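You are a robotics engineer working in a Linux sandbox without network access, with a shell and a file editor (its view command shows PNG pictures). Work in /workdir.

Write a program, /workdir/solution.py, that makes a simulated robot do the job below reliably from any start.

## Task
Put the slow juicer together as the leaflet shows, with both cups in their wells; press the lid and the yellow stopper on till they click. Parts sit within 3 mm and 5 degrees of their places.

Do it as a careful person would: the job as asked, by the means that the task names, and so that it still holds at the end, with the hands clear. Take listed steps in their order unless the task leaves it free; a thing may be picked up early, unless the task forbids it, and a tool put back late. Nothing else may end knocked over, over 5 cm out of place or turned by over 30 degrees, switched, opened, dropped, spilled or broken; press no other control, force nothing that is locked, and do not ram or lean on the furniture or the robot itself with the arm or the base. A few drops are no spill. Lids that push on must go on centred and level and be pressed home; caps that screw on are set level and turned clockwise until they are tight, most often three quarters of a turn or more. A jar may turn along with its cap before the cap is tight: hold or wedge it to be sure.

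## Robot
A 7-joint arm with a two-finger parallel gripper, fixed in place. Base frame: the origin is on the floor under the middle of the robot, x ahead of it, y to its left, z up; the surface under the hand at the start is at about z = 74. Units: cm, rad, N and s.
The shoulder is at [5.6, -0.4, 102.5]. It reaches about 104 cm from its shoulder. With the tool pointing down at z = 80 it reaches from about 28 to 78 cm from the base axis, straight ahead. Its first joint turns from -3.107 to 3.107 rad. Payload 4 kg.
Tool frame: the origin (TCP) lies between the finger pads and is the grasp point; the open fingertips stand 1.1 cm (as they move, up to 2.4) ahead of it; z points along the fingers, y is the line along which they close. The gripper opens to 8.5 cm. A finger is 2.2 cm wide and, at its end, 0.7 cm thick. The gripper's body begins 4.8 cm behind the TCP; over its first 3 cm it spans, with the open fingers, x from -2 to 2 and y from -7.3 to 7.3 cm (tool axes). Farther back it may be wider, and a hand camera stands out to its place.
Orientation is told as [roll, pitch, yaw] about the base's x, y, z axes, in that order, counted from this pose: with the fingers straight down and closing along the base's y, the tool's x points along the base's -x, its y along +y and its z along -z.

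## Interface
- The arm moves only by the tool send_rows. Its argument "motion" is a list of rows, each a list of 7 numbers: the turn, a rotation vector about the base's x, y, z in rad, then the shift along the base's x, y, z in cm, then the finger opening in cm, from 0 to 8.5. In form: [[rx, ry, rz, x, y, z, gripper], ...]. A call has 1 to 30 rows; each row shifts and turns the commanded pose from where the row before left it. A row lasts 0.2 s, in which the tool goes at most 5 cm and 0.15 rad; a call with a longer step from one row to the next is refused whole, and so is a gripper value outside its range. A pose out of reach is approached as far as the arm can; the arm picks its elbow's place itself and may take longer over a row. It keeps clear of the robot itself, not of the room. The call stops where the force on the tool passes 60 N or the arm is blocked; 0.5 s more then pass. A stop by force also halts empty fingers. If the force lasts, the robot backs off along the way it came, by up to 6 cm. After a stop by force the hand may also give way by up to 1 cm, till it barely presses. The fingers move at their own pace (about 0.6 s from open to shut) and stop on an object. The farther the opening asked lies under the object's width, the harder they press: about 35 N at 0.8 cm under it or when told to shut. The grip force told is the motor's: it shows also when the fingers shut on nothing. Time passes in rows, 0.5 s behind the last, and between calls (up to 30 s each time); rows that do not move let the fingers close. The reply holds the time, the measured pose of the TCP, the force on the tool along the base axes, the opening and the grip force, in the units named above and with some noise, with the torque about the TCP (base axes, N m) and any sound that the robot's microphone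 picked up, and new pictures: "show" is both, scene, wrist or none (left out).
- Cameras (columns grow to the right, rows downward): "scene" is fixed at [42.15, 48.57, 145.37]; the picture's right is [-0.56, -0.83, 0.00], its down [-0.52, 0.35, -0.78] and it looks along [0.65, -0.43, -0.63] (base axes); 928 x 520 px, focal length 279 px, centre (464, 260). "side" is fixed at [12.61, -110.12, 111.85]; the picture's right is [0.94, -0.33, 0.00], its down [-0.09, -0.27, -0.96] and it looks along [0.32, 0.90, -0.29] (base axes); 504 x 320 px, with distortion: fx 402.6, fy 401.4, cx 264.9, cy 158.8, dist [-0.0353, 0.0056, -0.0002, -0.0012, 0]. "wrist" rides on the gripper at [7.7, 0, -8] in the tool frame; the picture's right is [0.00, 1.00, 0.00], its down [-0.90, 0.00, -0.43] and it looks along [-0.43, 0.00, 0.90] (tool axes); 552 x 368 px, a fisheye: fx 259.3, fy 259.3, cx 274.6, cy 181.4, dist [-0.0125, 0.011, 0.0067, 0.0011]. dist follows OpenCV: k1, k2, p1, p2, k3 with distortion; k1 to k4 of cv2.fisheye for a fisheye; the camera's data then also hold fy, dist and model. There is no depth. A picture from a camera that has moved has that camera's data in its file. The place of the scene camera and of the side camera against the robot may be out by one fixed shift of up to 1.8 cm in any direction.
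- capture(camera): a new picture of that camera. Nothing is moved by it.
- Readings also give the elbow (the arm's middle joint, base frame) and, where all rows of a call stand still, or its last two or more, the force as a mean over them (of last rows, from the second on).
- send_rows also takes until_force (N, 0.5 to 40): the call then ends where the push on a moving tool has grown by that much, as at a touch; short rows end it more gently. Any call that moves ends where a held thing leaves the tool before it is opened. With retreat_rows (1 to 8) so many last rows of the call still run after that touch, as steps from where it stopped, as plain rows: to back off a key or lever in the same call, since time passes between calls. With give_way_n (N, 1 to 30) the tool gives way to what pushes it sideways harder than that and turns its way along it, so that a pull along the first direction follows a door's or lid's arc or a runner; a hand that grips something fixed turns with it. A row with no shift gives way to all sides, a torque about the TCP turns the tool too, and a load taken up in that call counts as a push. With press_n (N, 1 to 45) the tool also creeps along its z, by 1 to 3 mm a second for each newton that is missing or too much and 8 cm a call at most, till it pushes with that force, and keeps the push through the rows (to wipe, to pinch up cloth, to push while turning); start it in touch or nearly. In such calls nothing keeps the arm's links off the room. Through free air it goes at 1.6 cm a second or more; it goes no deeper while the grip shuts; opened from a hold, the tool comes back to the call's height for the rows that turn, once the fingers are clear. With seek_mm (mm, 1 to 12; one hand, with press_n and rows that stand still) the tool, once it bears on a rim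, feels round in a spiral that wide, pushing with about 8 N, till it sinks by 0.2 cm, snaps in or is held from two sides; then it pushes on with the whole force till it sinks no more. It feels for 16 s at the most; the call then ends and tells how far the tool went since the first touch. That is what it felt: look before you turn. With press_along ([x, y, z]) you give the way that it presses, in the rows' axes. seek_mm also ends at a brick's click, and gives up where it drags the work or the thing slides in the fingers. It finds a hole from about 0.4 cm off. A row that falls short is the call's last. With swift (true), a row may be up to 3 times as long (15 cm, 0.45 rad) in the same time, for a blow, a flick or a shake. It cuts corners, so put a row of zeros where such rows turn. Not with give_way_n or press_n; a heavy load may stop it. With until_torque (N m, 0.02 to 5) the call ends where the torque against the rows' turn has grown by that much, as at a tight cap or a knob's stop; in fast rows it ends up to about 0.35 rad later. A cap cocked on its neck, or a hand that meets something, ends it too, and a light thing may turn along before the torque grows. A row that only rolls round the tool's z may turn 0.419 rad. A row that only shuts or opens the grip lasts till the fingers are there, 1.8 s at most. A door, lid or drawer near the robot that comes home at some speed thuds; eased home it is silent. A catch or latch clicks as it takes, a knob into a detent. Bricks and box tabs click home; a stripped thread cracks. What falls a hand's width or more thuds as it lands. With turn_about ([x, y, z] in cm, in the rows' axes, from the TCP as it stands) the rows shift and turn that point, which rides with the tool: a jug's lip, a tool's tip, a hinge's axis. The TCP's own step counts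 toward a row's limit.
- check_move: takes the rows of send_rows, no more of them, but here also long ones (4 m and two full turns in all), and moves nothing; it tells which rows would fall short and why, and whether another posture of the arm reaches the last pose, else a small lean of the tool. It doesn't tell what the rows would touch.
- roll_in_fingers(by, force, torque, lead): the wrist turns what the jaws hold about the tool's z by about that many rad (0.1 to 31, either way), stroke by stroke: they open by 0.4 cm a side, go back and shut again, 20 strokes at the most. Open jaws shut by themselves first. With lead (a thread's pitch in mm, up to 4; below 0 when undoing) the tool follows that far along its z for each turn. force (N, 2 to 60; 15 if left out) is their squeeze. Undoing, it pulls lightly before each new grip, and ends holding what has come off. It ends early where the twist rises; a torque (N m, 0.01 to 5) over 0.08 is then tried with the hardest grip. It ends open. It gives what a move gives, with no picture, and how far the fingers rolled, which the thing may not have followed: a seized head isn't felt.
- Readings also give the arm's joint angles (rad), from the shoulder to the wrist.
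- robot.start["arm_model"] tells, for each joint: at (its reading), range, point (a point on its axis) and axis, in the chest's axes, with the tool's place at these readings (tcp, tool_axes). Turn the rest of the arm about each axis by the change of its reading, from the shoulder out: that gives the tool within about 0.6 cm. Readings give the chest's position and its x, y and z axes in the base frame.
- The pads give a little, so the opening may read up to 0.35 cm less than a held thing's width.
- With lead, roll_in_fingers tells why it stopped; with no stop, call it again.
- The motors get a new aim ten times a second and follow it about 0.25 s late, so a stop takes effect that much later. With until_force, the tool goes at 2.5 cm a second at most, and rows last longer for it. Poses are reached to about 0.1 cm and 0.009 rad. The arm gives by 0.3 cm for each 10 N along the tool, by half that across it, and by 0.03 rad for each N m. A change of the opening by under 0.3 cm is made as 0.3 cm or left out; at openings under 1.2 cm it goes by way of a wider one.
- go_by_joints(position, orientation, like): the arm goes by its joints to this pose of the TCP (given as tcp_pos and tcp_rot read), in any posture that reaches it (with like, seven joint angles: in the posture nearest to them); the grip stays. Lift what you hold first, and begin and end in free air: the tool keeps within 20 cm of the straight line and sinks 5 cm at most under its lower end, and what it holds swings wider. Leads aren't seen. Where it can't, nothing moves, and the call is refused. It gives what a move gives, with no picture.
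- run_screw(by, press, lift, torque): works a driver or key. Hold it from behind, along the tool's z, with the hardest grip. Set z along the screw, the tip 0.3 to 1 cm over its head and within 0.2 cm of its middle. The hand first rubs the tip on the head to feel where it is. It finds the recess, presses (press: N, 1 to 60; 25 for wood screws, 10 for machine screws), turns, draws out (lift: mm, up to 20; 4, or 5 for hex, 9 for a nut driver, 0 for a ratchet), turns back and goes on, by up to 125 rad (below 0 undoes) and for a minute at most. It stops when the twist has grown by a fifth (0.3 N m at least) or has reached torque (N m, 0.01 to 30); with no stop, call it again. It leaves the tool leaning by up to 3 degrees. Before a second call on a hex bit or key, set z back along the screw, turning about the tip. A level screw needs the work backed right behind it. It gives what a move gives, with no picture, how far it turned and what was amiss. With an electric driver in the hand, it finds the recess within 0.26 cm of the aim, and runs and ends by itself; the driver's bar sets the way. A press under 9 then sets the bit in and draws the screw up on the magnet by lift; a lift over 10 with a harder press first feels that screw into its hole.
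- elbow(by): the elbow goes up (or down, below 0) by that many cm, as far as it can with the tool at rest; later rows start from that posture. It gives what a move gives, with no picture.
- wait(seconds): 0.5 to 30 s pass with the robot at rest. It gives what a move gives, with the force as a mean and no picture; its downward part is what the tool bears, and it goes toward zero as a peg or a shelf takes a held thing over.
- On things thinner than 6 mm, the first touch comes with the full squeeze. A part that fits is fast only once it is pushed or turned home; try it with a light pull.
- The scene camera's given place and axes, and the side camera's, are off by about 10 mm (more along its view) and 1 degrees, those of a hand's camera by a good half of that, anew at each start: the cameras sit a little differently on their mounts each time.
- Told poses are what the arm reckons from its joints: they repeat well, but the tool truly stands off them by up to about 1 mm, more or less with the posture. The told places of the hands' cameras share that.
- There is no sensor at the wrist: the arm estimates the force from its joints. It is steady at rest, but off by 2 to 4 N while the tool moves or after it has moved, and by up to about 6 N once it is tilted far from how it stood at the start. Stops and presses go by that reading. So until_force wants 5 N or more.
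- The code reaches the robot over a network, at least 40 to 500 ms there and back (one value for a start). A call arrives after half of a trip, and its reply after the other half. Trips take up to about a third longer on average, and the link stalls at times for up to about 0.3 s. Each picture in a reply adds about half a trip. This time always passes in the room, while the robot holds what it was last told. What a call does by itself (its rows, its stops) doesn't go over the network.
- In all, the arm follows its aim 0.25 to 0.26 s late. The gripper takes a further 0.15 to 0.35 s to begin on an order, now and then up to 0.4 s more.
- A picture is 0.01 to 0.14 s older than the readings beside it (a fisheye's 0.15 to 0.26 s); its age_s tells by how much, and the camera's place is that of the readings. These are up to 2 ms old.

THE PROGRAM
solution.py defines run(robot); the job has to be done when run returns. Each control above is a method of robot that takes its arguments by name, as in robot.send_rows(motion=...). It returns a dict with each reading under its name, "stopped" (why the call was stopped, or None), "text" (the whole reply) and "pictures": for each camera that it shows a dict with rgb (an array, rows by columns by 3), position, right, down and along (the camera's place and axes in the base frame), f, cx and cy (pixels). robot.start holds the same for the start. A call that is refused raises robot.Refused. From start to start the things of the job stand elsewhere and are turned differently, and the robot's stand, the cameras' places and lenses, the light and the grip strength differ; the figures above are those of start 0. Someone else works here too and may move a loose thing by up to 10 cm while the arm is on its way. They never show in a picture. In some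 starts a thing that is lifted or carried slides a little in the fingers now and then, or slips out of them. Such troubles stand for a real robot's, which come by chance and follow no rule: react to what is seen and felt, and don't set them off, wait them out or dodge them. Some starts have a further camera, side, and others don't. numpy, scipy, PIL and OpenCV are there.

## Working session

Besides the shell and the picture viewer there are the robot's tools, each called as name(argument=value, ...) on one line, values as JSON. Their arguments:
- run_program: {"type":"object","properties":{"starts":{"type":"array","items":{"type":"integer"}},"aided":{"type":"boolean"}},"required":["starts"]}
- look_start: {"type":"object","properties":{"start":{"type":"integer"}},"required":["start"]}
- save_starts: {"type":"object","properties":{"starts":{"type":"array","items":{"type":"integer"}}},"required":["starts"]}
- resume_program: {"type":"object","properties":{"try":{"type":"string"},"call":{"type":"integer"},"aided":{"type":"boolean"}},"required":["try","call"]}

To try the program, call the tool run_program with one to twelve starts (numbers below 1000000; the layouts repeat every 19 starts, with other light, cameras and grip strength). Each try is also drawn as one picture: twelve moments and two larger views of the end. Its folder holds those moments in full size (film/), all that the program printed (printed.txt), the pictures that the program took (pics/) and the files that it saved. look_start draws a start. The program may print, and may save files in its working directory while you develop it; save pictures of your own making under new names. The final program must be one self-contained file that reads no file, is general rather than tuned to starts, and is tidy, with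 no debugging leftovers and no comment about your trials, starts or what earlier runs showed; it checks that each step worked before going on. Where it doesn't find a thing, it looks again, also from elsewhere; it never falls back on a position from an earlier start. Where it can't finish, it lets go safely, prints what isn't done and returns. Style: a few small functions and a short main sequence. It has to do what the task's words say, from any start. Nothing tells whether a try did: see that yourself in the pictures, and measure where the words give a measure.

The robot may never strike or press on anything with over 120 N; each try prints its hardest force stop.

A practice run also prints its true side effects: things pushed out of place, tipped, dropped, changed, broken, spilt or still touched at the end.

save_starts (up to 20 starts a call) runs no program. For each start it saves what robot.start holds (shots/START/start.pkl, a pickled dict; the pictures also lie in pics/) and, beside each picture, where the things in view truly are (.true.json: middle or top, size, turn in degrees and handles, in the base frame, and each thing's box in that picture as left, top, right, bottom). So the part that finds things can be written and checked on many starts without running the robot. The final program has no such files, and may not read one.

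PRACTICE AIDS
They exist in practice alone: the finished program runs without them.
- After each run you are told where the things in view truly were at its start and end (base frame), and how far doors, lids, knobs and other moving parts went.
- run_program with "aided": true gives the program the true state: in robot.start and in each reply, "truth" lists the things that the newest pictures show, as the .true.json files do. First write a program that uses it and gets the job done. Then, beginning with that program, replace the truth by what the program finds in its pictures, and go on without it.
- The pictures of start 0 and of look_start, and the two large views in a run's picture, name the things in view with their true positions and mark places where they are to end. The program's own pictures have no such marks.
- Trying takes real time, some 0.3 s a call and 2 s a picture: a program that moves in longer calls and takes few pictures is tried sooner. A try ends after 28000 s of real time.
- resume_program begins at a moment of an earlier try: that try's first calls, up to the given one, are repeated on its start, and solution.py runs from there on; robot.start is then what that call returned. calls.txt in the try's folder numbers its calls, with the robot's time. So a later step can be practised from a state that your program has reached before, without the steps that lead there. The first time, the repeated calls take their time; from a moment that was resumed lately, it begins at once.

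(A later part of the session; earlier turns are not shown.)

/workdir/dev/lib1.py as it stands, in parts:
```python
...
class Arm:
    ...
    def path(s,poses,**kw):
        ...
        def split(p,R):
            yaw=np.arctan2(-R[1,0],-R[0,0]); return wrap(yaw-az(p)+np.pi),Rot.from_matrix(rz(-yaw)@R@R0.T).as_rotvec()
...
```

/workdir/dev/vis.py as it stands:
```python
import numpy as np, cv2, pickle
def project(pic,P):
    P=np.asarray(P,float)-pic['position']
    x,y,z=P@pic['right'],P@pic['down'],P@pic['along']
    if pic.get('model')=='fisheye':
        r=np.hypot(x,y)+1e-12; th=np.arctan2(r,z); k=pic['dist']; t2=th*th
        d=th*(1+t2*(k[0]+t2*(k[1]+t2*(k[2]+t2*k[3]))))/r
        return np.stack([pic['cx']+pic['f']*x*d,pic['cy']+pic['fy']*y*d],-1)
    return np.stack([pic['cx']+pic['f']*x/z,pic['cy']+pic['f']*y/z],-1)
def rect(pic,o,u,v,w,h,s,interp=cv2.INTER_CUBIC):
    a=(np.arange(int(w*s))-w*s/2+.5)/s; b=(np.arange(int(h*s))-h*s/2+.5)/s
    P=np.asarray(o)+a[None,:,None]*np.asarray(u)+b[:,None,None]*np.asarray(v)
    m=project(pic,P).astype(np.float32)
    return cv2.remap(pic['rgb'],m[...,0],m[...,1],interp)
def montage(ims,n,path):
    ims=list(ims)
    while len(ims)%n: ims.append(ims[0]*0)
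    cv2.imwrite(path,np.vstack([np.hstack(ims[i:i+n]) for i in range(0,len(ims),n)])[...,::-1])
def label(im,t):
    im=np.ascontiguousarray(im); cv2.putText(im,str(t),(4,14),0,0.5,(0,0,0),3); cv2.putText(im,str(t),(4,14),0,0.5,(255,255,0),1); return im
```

run_program(starts=[4], aided=true)

```text
start 4: the program ran to its end; ended at 327 s after 246 calls; force stops 0; side effects: none; picture: runs/007_start4/film.png
truly, at the start (base frame, cm): juicer motor middle [42.4, -23.0, 80.9], turned -175.0 degrees; juice cup middle [33.1, -60.5, 78.4], turned -92.0 degrees; pulp cup middle [45.3, 29.1, 78.0], turned -119.0 degrees; juicer bowl middle [53.8, 8.6, 77.4], turned -90.0 degrees; seal ring middle [42.3, -41.4, 74.9], turned -92.0 degrees; wiper frame middle [40.8, -0.7, 77.3], turned -90.0 degrees; strainer middle [54.9, -45.6, 77.8], turned 81.0 degrees; auger middle [42.0, -50.3, 78.1], turned -92.0 degrees; hopper middle [42.3, 13.3, 76.2], turned -90.0 degrees; pusher middle [33.5, -49.0, 78.5], turned -92.0 degrees; juicer lid middle [52.7, -58.2, 78.3], turned -92.0 degrees; spout stopper middle [33.8, -41.0, 75.4], turned -92.0 degrees; teal draining tray middle [44.8, 6.3, 74.6], turned -90.0 degrees; juicer leaflet middle [75.9, -20.4, 87.3], turned -85.0 degrees
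truly, at the end (base frame, cm): juicer motor middle [42.4, -23.0, 80.9], turned -175.0 degrees; juice cup middle [32.7, -23.9, 78.8], turned 160.0 degrees; pulp cup middle [52.0, -22.1, 78.8], turned -149.0 degrees; juicer bowl middle [42.1, -23.1, 87.0], turned -174.0 degrees; seal ring middle [42.3, -23.1, 85.8], turned -77.0 degrees; wiper frame middle [42.5, -23.1, 88.2], turned -149.0 degrees; strainer middle [42.5, -23.1, 88.7], turned 102.0 degrees; auger middle [42.3, -23.0, 89.0], turned -71.0 degrees; hopper middle [42.3, -23.1, 97.3], turned -123.0 degrees; pusher middle [42.4, -23.2, 97.0], turned -104.0 degrees; juicer lid middle [42.3, -23.1, 93.0], turned -73.0 degrees; spout stopper middle [34.5, -23.9, 87.7], turned -59.0 degrees; juicer leaflet middle [75.9, -20.4, 87.3], turned -85.0 degrees
 w 6.55 0.0 [-0.37  0.09  0.22  1.97 -0.05  0.78  0.06] []
hopper at      279.3 [42.33, 8.54, 78.5] [-0.768, 0.002, -3.14] F [-1.2, 0.8, 0.1] [-0.18, -0.33, 0.06] w 2.03 0.0 [-0.4   0.82 -0.07  2.07 -0.98  0.84  1.23] []
shut           280.5 [42.38, 8.63, 78.54] [-0.77, 0.004, -3.139] F [-1.0, -0.7, 0.9] [-0.03, -0.32, -0.02] w 0.4 31.7 [-0.4   0.82 -0.07  2.07 -0.98  0.84  1.23] ['mean force: [-1.02, -0.55, 0.39]']
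lift           281.6 [42.31, 8.62, 81.44] [-0.77, -0.004, 3.138] F [-0.8, -0.7, -2.4] [0.25, -0.08, 0.03] w 0.4 32.1 [-0.39  0.74 -0.06  2.07 -0.94  0.89  1.15] []
hover          288.8 [39.83, -27.05, 102.41] [-0.773, -0.001, 2.58] F [-1.7, 0.0, -2.0] [0.06, -0.37, -0.03] w 0.4 31.3 [-0.93  0.56  0.3   1.47 -0.74  1.68  0.8 ] []
down           292.1 [39.86, -27.0, 99.65] [-0.776, 0.002, 2.576] F [-0.8, 0.9, -0.5] [-0.12, -0.44, -0.1] w 0.4 31.3 [-0.94  0.59  0.29  1.52 -0.75  1.61  0.85] ["stopped in row 12: the force on the tool changed by as much as was asked; the commanded pose now lies on the row's line, as far along as the tool got"]
   dz [0.02076217 0.024401   0.25477024]
off            294.7 [37.95, -30.0, 103.18] [-0.775, 0.003, 2.576] F [-3.8, 1.6, -2.5] [-0.16, -0.63, -0.37] w 1.99 0.0 [-1.    0.6   0.3   1.39 -0.73  1.74  0.82] []
pusher at      307.1 [33.49, -48.94, 83.01] [0.0, 0.003, 2.784] F [-0.2, 0.2, -0.2] [-0.02, -0.18, -0.04] w 4.48 0.0 [-0.85  0.82  0.39  1.39 -0.34  1.    0.96] []
shut           309.1 [33.47, -48.93, 82.92] [-0.002, -0.003, 2.784] F [0.1, 0.6, -1.2] [-0.13, -0.03, -0.05] w 2.56 35.4 [-0.85  0.82  0.39  1.38 -0.34  1.01  0.95] ['mean force: [-0.01, 0.53, -1.15]']
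lift           310.2 [33.47, -48.95, 86.01] [-0.002, -0.003, 2.784] F [-1.6, -0.7, -2.0] [0.0, -0.37, -0.06] w 2.56 35.2 [-0.84  0.78  0.4   1.35 -0.32  1.08  0.94] []
hover          317.4 [42.36, -23.1, 108.7] [0.0, -0.005, 2.576] F [-1.4, 0.1, -1.0] [-0.15, -0.29, 0.02] w 2.56 36.1 [-0.26  0.3   0.44  1.4  -0.12  1.48  0.13] []
down           323.7 [42.33, -23.1, 101.48] [0.0, -0.005, 2.576] F [-1.4, 1.1, -0.2] [-0.11, -0.16, -0.04] w 2.56 36.3 [-0.26  0.33  0.42  1.58 -0.14  1.26  0.14] ["stopped in row 27: the force on the tool changed by as much as was asked; the commanded pose now lies on the row's line, as far along as the tool got"]
   dz [-0.045      -0.083       0.29127002]
off            326.0 [42.33, -23.06, 106.49] [0.0, -0.004, 2.576] F [-0.8, 1.0, -3.3] [-0.17, -0.19, -0.02] w 4.52 0.1 [-0.26  0.3   0.43  1.46 -0.12  1.41  0.13] []
```

```bash
cd /workdir; cut -c1-240 runs/007_start4/printed.txt | sed 's/stopped in row \([0-9]*\): the force on.*got/TOUCH \1/' | sed "s/stopped in row.*/TOUCH/" | grep -v '^off'; grep -n -i 'click\|sound\|heard' runs/007_start4/printed.txt
```

```text
pulp at        20.3 [45.23, 29.02, 81.38] [0.002, -0.002, -2.508] F [-1.7, 1.6, 0.5] [-0.21, -0.21, 0.0] w 8.0 0.2 [ 0.49  0.71 -0.23  1.67  0.21  0.79 -0.18] []
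shut           22.3 [45.26, 29.07, 81.42] [0.002, -0.002, -2.51] F [-1.8, 0.6, -2.0] [0.02, -0.19, -0.04] w 5.6 35.6 [ 0.49  0.71 -0.23  1.67  0.21  0.79 -0.18] ['mean force: [-1.88, 0.75, -1.29]']
lift           23.3 [45.24, 29.1, 84.45] [0.002, -0.002, -2.51] F [-0.9, -0.2, -1.9] [-0.07, -0.05, 0.0] w 5.6 35.6 [ 0.48  0.66 -0.24  1.64  0.2   0.86 -0.17] []
hover          31.1 [52.03, -22.04, 84.02] [-0.002, -0.004, -3.049] F [0.0, 0.5, -3.1] [-0.22, -0.05, -0.02] w 5.6 36.1 [-0.47  0.69 -0.03  1.56  0.03  0.89  0.52] []
down           33.6 [52.0, -22.1, 82.22] [0.0, -0.004, -3.049] F [-0.4, 1.7, -1.8] [-0.3, -0.06, -0.01] w 5.6 35.4 [-0.47  0.72 -0.03  1.58  0.03  0.84  0.52] ["TOUCH
   dz [-0.03098983 -0.00596287  0.25824838]
juice at       48.8 [33.06, -60.55, 81.72] [-0.002, -0.002, 1.984] F [0.9, 0.4, -0.9] [-0.1, 0.1, 0.1] w 8.0 0.1 [-1.06  1.06  0.25  0.86 -0.23  1.25  0.1 ] []
shut           50.8 [33.06, -60.5, 81.86] [-0.002, -0.002, 1.984] F [0.8, 0.7, -0.3] [-0.15, 0.06, 0.05] w 5.6 35.8 [-1.06  1.06  0.25  0.86 -0.23  1.25  0.1 ] ['mean force: [0.57, 0.76, -0.5]']
lift           52.0 [33.02, -60.49, 84.84] [-0.002, -0.002, 1.984] F [0.7, 0.1, -1.2] [-0.07, 0.08, 0.03] w 5.6 36.3 [-1.07  1.03  0.25  0.82 -0.22  1.31  0.1 ] []
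hover          59.8 [32.66, -23.91, 83.86] [-0.005, -0.004, 0.103] F [-0.2, 0.3, -1.8] [-0.06, -0.09, 0.0] w 5.6 35.8 [-0.28  0.48  0.61  2.12 -0.44  0.66 -1.84] []
down           62.2 [32.76, -23.9, 82.24] [-0.005, -0.004, 0.103] F [1.3, 0.5, -0.6] [-0.09, 0.14, 0.03] w 5.6 36.0 [-0.3   0.52  0.58  2.13 -0.49  0.62 -1.81] ["TOUCH
   dz [0.04098983 0.03996287 0.27824838]
bowl at        78.9 [53.8, 3.13, 80.35] [-0.002, -0.004, -3.133] F [0.7, 2.2, 2.0] [-0.51, 0.06, -0.03] w 3.0 0.1 [ 0.04  0.7  -0.04  1.71  0.03  0.74 -0.08] []
shut           80.3 [53.82, 3.27, 80.35] [-0.002, -0.004, -3.133] F [0.4, 1.2, 1.7] [-0.07, -0.01, -0.02] w 0.51 34.3 [ 0.04  0.7  -0.04  1.71  0.03  0.74 -0.08] ['mean force: [0.51, 1.65, 1.96]']
lift           81.4 [53.81, 3.15, 83.27] [0.002, -0.005, -3.133] F [-1.3, 0.1, -2.9] [-0.21, -0.21, -0.04] w 0.51 34.2 [ 0.04  0.65 -0.04  1.69  0.03  0.81 -0.08] []
hover          88.2 [36.62, -23.56, 94.99] [-0.003, 0.0, 1.66] F [0.7, 0.4, -3.1] [0.02, 0.19, 0.0] w 0.51 33.7 [-0.35  0.3   0.4   1.86 -0.14  1.01 -0.67] []
down           92.8 [36.74, -23.53, 89.96] [-0.007, 0.0, 1.665] F [1.2, 0.6, -2.6] [-0.01, 0.03, 0.12] w 0.51 34.0 [-0.37  0.37  0.38  1.94 -0.19  0.85 -0.62] ["TOUCH
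   dz [0.03913835 0.02935963 0.02572748]
stopper at     107.2 [33.79, -41.0, 77.27] [-0.002, -0.003, 2.667] F [-1.3, -1.3, -1.1] [0.14, -0.22, -0.07] w 4.01 0.1 [-0.86  0.78  0.2   1.68 -0.21  0.71  0.68] []
shut           108.7 [33.78, -40.99, 77.26] [-0.002, 0.005, 2.667] F [-0.3, 0.5, -2.2] [-0.21, -0.16, -0.03] w 1.88 35.9 [-0.86  0.78  0.19  1.68 -0.22  0.7   0.69] ['mean force: [-0.61, 0.1, -1.89]']
lift           109.7 [33.75, -40.98, 80.3] [-0.002, 0.005, 2.667] F [-1.4, 0.2, -1.6] [-0.08, -0.24, 0.02] w 1.88 36.0 [-0.85  0.72  0.2   1.67 -0.2   0.77  0.68] []
hover          115.9 [34.48, -23.8, 91.4] [-0.002, 0.003, -3.051] F [-1.2, -0.5, -1.3] [-0.09, -0.12, -0.04] w 2.24 36.2 [-0.64  0.31  0.08  1.96 -0.04  0.87  0.83] []
down           118.1 [34.47, -23.81, 90.27] [-0.002, 0.003, -3.051] F [-1.6, 0.3, 0.0] [-0.09, -0.28, 0.01] w 2.24 35.4 [-0.64  0.33  0.08  1.97 -0.04  0.84  0.84] ["TOUCH
   dz [ 0.03879369 -0.03369652  0.85658333]
press          122.0 [34.34, -23.89, 89.37] [-0.005, -0.004, -3.045] F [-5.0, 1.1, 11.2] [0.1, 0.11, 0.01] w 2.24 35.6 [-0.64  0.35  0.08  1.98 -0.04  0.82  0.84] []
   dz [-0.09120631 -0.11369652 -0.04341667]
seal at        136.9 [42.26, -41.33, 76.85] [-0.002, 0.003, 2.297] F [1.1, 0.4, 1.5] [-0.19, 0.08, 0.03] w 4.81 0.2 [-0.72  0.88  0.24  1.47 -0.25  0.82  0.2 ] []
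shut           138.9 [42.29, -41.35, 76.96] [0.0, 0.003, 2.297] F [0.8, 0.1, 2.4] [-0.23, -0.07, 0.01] w 2.79 35.7 [-0.72  0.87  0.24  1.47 -0.25  0.82  0.2 ] ['mean force: [0.98, 0.56, 1.8]']
lift           140.0 [42.26, -41.26, 79.91] [0.0, 0.003, 2.297] F [-0.7, -0.1, -0.2] [-0.1, -0.25, 0.0] w 2.79 35.3 [-0.71  0.83  0.25  1.46 -0.24  0.88  0.19] []
hover          145.1 [42.36, -23.03, 91.29] [0.002, 0.0, 2.573] F [0.8, -0.8, -1.5] [0.14, -0.07, 0.01] w 2.79 35.9 [-0.43  0.43  0.19  1.77 -0.1   0.95  0.09] []
down           148.2 [42.36, -23.04, 88.59] [0.002, 0.0, 2.573] F [-1.3, 0.9, 0.8] [-0.26, -0.24, 0.02] w 3.69 36.1 [-0.44  0.47  0.19  1.81 -0.11  0.87  0.1 ] ["TOUCH
   dz [-0.015      -0.023       0.80673745]
wiper at       162.5 [43.52, -4.71, 81.76] [0.002, -0.007, -2.536] F [0.0, 0.1, -1.4] [-0.06, -0.05, 0.12] w 1.99 0.1 [-0.18  0.52 -0.08  2.05  0.08  0.58  0.65] []
shut           163.7 [43.52, -4.7, 81.75] [0.002, -0.007, -2.536] F [0.2, 0.0, -1.2] [-0.04, -0.04, 0.13] w 0.36 31.5 [-0.18  0.52 -0.08  2.05  0.08  0.58  0.65] ['mean force: [0.06, 0.06, -1.3]']
lift           164.8 [43.55, -4.66, 84.72] [0.004, -0.007, -2.536] F [0.6, -0.5, -2.7] [0.04, 0.0, 0.05] w 0.36 32.0 [-0.19  0.46 -0.09  2.02  0.07  0.67  0.66] []
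hover          171.2 [39.8, -27.12, 98.58] [0.003, 0.004, 2.581] F [-0.7, -0.6, -1.1] [0.03, -0.15, -0.05] w 0.36 32.2 [-0.5   0.35  0.24  1.64 -0.09  1.16  0.2 ] []
down           176.6 [39.73, -27.15, 92.69] [0.003, 0.004, 2.581] F [0.1, 0.5, 1.2] [-0.01, 0.02, -0.03] w 0.36 31.8 [-0.51  0.42  0.23  1.75 -0.11  0.99  0.22] ["TOUCH
   dz [-0.05164614 -0.03458375  0.05572748]
strainer at    188.9 [54.32, -49.86, 82.85] [-0.002, 0.0, 2.992] F [-1.5, 1.8, -1.1] [-0.28, -0.24, -0.03] w 1.99 0.1 [-0.76  1.16  0.16  0.6  -0.14  1.4   0.7 ] []
shut           190.4 [54.33, -49.86, 82.85] [-0.002, 0.0, 2.992] F [-1.1, 1.3, -1.3] [-0.24, -0.24, -0.04] w 0.65 36.5 [-0.76  1.16  0.16  0.6  -0.14  1.4   0.7 ] ['mean force: [-1.38, 1.7, -1.28]']
lift           191.5 [54.32, -49.81, 85.61] [0.0, -0.004, 2.992] F [-2.0, 1.5, -4.3] [-0.36, -0.16, 0.06] w 0.65 35.7 [-0.76  1.14  0.16  0.55 -0.14  1.47  0.7 ] []
hover          199.8 [40.16, -26.61, 100.64] [-0.003, 0.002, 2.576] F [-0.6, 0.0, -2.1] [-0.32, -0.06, -0.01] w 0.72 35.8 [-0.48  0.33  0.25  1.6  -0.09  1.23  0.19] []
down           203.1 [40.04, -26.63, 98.07] [-0.005, 0.005, 2.578] F [-2.0, 0.9, -3.7] [-0.14, -0.37, 0.01] w 0.72 35.7 [-0.49  0.35  0.25  1.65 -0.1   1.14  0.2 ] ["TOUCH
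   dz [-0.03573781  0.02064739  4.33287945]
auger at       218.1 [41.98, -50.34, 82.73] [0.007, -0.002, 2.191] F [0.7, -0.5, -1.5] [0.03, -0.02, 0.07] w 5.04 0.1 [-0.81  0.94  0.31  1.11 -0.27  1.13  0.16] []
shut           219.5 [41.99, -50.34, 82.75] [0.005, -0.002, 2.19] F [0.0, -1.0, -0.6] [0.15, -0.18, 0.04] w 3.19 35.9 [-0.81  0.94  0.31  1.11 -0.27  1.13  0.16] ['mean force: [0.09, -0.68, -0.81]']
lift           220.8 [42.0, -50.29, 85.74] [0.007, -0.002, 2.19] F [0.2, 1.0, -3.3] [-0.18, -0.04, 0.03] w 3.19 35.4 [-0.81  0.91  0.32  1.08 -0.26  1.2   0.15] []
hover          224.9 [42.33, -23.01, 101.64] [0.004, 0.001, 2.578] F [-1.5, 0.9, -1.6] [-0.27, -0.2, 0.02] w 3.19 35.6 [-0.4   0.32  0.22  1.58 -0.07  1.25  0.07] []
down           231.0 [42.37, -22.99, 94.15] [0.004, 0.001, 2.576] F [-1.4, 0.7, -1.3] [-0.13, -0.17, 0.0] w 3.19 35.9 [-0.41  0.39  0.21  1.73 -0.09  1.03  0.09] []
   dz [-0.005       0.027      -0.50683081]
lid at         245.9 [52.29, -57.69, 81.81] [-0.005, 0.302, 2.243] F [-0.3, -0.5, -1.1] [-0.08, -0.11, 0.01] w 6.52 0.0 [-0.78  1.03  0.28  0.97 -0.32  0.87  0.17] []
shut           247.9 [52.28, -57.7, 81.81] [-0.005, 0.302, 2.241] F [-0.2, -0.5, -1.4] [-0.1, -0.13, -0.08] w 4.31 35.7 [-0.78  1.03  0.28  0.97 -0.32  0.87  0.17] ['mean force: [-0.22, -0.05, -1.26]']
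lift           248.9 [52.18, -57.63, 84.63] [-0.005, 0.298, 2.243] F [-0.4, 1.3, -4.2] [-0.37, -0.24, -0.03] w 4.31 35.7 [-0.78  1.    0.29  0.94 -0.31  0.93  0.16] []
hover          256.0 [41.85, -22.69, 101.85] [-0.004, 0.295, 2.582] F [-1.4, -0.1, -2.6] [-0.09, -0.35, 0.1] w 4.31 35.9 [-0.38  0.11  0.22  1.88 -0.05  0.86  0.06] []
down           261.0 [41.83, -22.77, 96.66] [-0.004, 0.299, 2.581] F [1.3, 2.1, -1.1] [-0.41, -0.06, -0.06] w 4.31 35.5 [-0.39  0.17  0.22  2.   -0.08  0.68  0.09] ["TOUCH
   dz [ 0.00480118 -0.10089756  0.25670339]
press          264.9 [41.82, -22.77, 96.52] [-0.005, 0.313, 2.584] F [-6.2, 4.9, 20.7] [-0.24, -0.31, 0.09] w 4.31 36.0 [-0.39  0.17  0.22  2.01 -0.09  0.65  0.1 ] ['heard: snap']
   dz [-0.00519882 -0.10089756  0.11670339]
hopper at      279.3 [42.33, 8.54, 78.5] [-0.768, 0.002, -3.14] F [-1.2, 0.8, 0.1] [-0.18, -0.33, 0.06] w 2.03 0.0 [-0.4   0.82 -0.07  2.07 -0.98  0.84  1.23] []
shut           280.5 [42.38, 8.63, 78.54] [-0.77, 0.004, -3.139] F [-1.0, -0.7, 0.9] [-0.03, -0.32, -0.02] w 0.4 31.7 [-0.4   0.82 -0.07  2.07 -0.98  0.84  1.23] ['mean force: [-1.02, -0.55, 0.39]']
lift           281.6 [42.31, 8.62, 81.44] [-0.77, -0.004, 3.138] F [-0.8, -0.7, -2.4] [0.25, -0.08, 0.03] w 0.4 32.1 [-0.39  0.74 -0.06  2.07 -0.94  0.89  1.15] []
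hover          288.8 [39.83, -27.05, 102.41] [-0.773, -0.001, 2.58] F [-1.7, 0.0, -2.0] [0.06, -0.37, -0.03] w 0.4 31.3 [-0.93  0.56  0.3   1.47 -0.74  1.68  0.8 ] []
down           292.1 [39.86, -27.0, 99.65] [-0.776, 0.002, 2.576] F [-0.8, 0.9, -0.5] [-0.12, -0.44, -0.1] w 0.4 31.3 [-0.94  0.59  0.29  1.52 -0.75  1.61  0.85] ["TOUCH
   dz [0.02076217 0.024401   0.25477024]
pusher at      307.1 [33.49, -48.94, 83.01] [0.0, 0.003, 2.784] F [-0.2, 0.2, -0.2] [-0.02, -0.18, -0.04] w 4.48 0.0 [-0.85  0.82  0.39  1.39 -0.34  1.    0.96] []
shut           309.1 [33.47, -48.93, 82.92] [-0.002, -0.003, 2.784] F [0.1, 0.6, -1.2] [-0.13, -0.03, -0.05] w 2.56 35.4 [-0.85  0.82  0.39  1.38 -0.34  1.01  0.95] ['mean force: [-0.01, 0.53, -1.15]']
lift           310.2 [33.47, -48.95, 86.01] [-0.002, -0.003, 2.784] F [-1.6, -0.7, -2.0] [0.0, -0.37, -0.06] w 2.56 35.2 [-0.84  0.78  0.4   1.35 -0.32  1.08  0.94] []
hover          317.4 [42.36, -23.1, 108.7] [0.0, -0.005, 2.576] F [-1.4, 0.1, -1.0] [-0.15, -0.29, 0.02] w 2.56 36.1 [-0.26  0.3   0.44  1.4  -0.12  1.48  0.13] []
down           323.7 [42.33, -23.1, 101.48] [0.0, -0.005, 2.576] F [-1.4, 1.1, -0.2] [-0.11, -0.16, -0.04] w 2.56 36.3 [-0.26  0.33  0.42  1.58 -0.14  1.26  0.14] ["TOUCH
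   dz [-0.045      -0.083       0.29127002]
65:press          264.9 [41.82, -22.77, 96.52] [-0.005, 0.313, 2.584] F [-6.2, 4.9, 20.7] [-0.24, -0.31, 0.09] w 4.31 36.0 [-0.39  0.17  0.22  2.01 -0.09  0.65  0.1 ] ['heard: snap']
```

View /workdir/runs/007_start4/film.png

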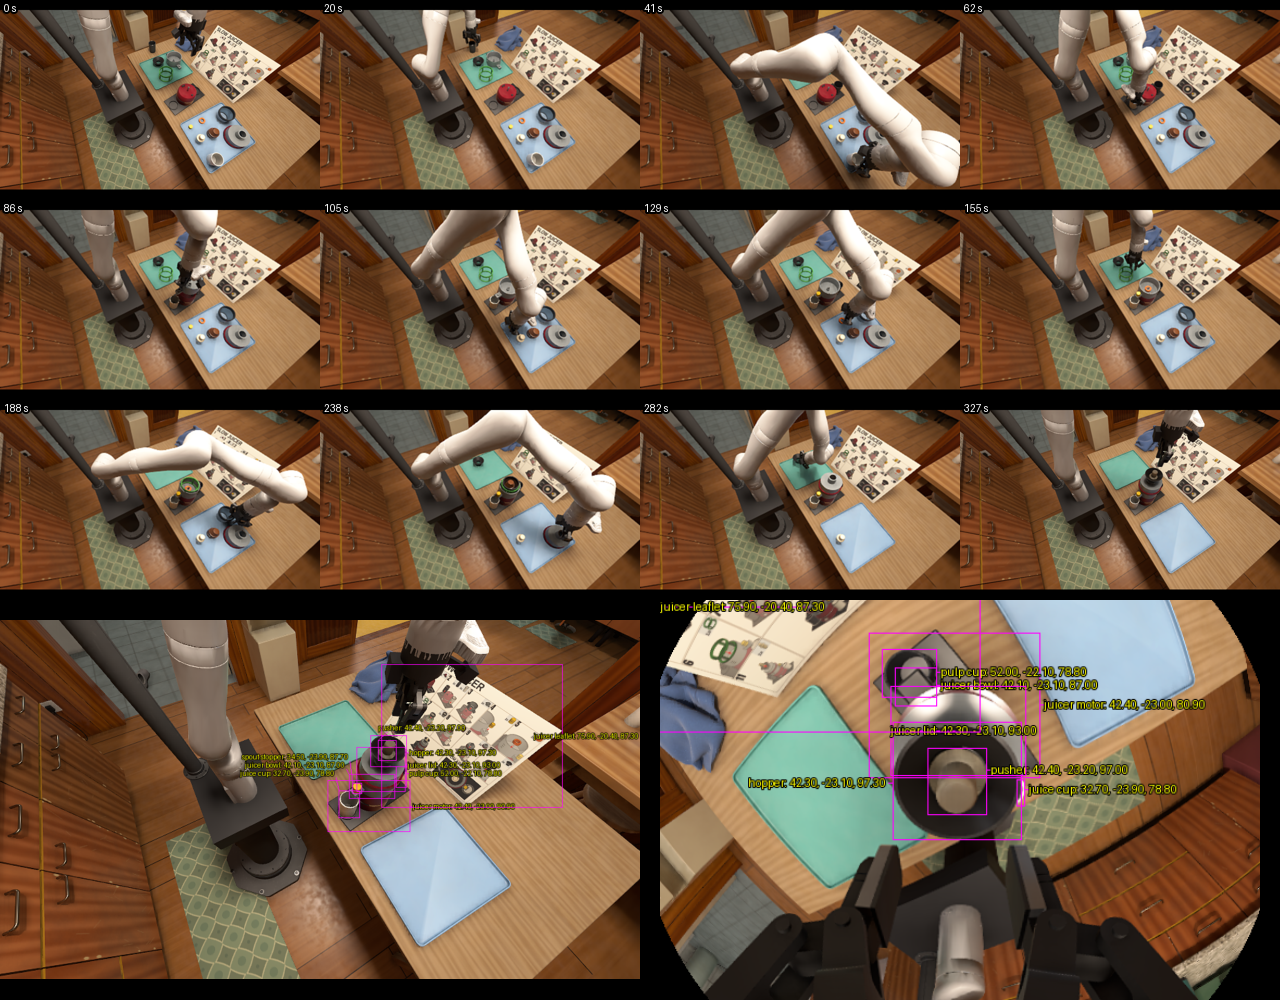

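```bash
cd /workdir; python3 -c "
import sys; sys.path.insert(0,'dev')
from vis import *
S=pickle.load(open('runs/007_start4/shots.pkl','rb'))
def crop(i):
    im=S[i]['pic']['rgb'][48:368,76:476]
    return label(((im/255)**0.7*255).astype(np.uint8),f\"{i} {S[i]['tag']}\")
idx=[i for i,s in enumerate(S) if 'shut' not in s['tag']]
montage([crop(i) for i in idx[:30]],5,'/tmp/a.png'); montage([crop(i) for i in idx[30:]],5,'/tmp/b.png')
for s in S:
    n=s['tag'].split()[0]
    print(s['tag'],[(t['centre'],t['tilt'],t['size'],t['foot_top_z']) for t in s['truth'] if n in t['name']]) if n in('stopper','seal','strainer','hopper','bowl') else 0
"
```

```text
bowl pre [([53.8, 8.6, 77.4], 0, [18.4, 11.8, 6.0], [74.4, 80.4])]
bowl shut [([53.7, 8.7, 77.4], 0, [18.4, 11.8, 6.0], [74.4, 80.4])]
bowl lift [([53.8, 8.6, 80.3], 0, [18.4, 11.8, 6.0], [77.3, 83.4])]
bowl hover [([42.0, -23.1, 91.9], 0, [18.4, 11.8, 6.0], [88.9, 95.0])]
bowl down [([42.1, -23.0, 87.0], 0, [18.4, 11.8, 6.0], [84.0, 90.1])]
bowl off [([42.1, -23.0, 87.0], 0, [18.4, 11.8, 6.0], [84.0, 90.0])]
stopper pre [([33.8, -41.0, 75.4], 0, [2.3, 2.3, 2.0], [74.4, 76.4])]
stopper shut [([33.8, -41.0, 75.4], 0, [2.3, 2.3, 2.0], [74.4, 76.4])]
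stopper lift [([33.8, -41.0, 78.5], 1, [2.3, 2.3, 2.0], [77.4, 79.5])]
stopper hover [([34.5, -23.8, 89.6], 1, [2.3, 2.3, 2.0], [88.6, 90.6])]
stopper down [([34.5, -23.8, 88.4], 1, [2.3, 2.3, 2.0], [87.4, 89.4])]
stopper off [([34.4, -23.8, 87.7], 0, [2.3, 2.3, 2.0], [86.7, 88.7])]
seal pre [([42.3, -41.3, 74.9], 0, [3.8, 3.8, 1.1], [74.4, 75.5])]
seal shut [([42.3, -41.4, 74.9], 0, [3.8, 3.8, 1.1], [74.4, 75.5])]
seal lift [([42.3, -41.3, 77.9], 0, [3.8, 3.8, 1.1], [77.4, 78.5])]
seal hover [([42.4, -23.1, 89.3], 0, [3.8, 3.8, 1.1], [88.7, 89.8])]
seal down [([42.4, -23.1, 86.7], 0, [3.8, 3.8, 1.1], [86.1, 87.2])]
seal off [([42.3, -22.9, 85.8], 0, [3.8, 3.8, 1.1], [85.3, 86.4])]
strainer pre [([54.9, -45.6, 77.8], 0, [9.1, 9.1, 6.9], [74.4, 81.3])]
strainer shut [([54.9, -45.7, 77.8], 0, [9.1, 9.1, 6.9], [74.4, 81.3])]
strainer lift [([55.0, -45.8, 80.9], 0, [9.1, 9.1, 6.9], [77.4, 84.4])]
strainer hover [([44.2, -24.1, 96.8], 41, [9.1, 9.1, 6.9], [90.8, 102.9])]
strainer down [([44.1, -24.0, 94.4], 41, [9.1, 9.1, 6.9], [88.3, 100.5])]
strainer off [([43.1, -22.9, 89.1], 6, [9.1, 9.1, 6.9], [85.1, 93.1])]
hopper pre [([42.3, 13.3, 76.2], 0, [8.8, 8.8, 3.6], [74.4, 78.0])]
hopper shut [([42.3, 13.2, 76.2], 0, [8.8, 8.8, 3.6], [74.4, 78.1])]
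hopper lift [([42.3, 13.2, 79.1], 1, [8.8, 8.8, 3.6], [77.3, 81.0])]
hopper hover [([42.2, -23.1, 100.1], 1, [8.8, 8.8, 3.6], [98.1, 102.0])]
hopper down [([42.3, -23.1, 97.3], 0, [8.8, 8.8, 3.6], [95.5, 99.2])]
hopper off [([42.3, -23.1, 97.3], 0, [8.8, 8.8, 3.6], [95.5, 99.1])]
```

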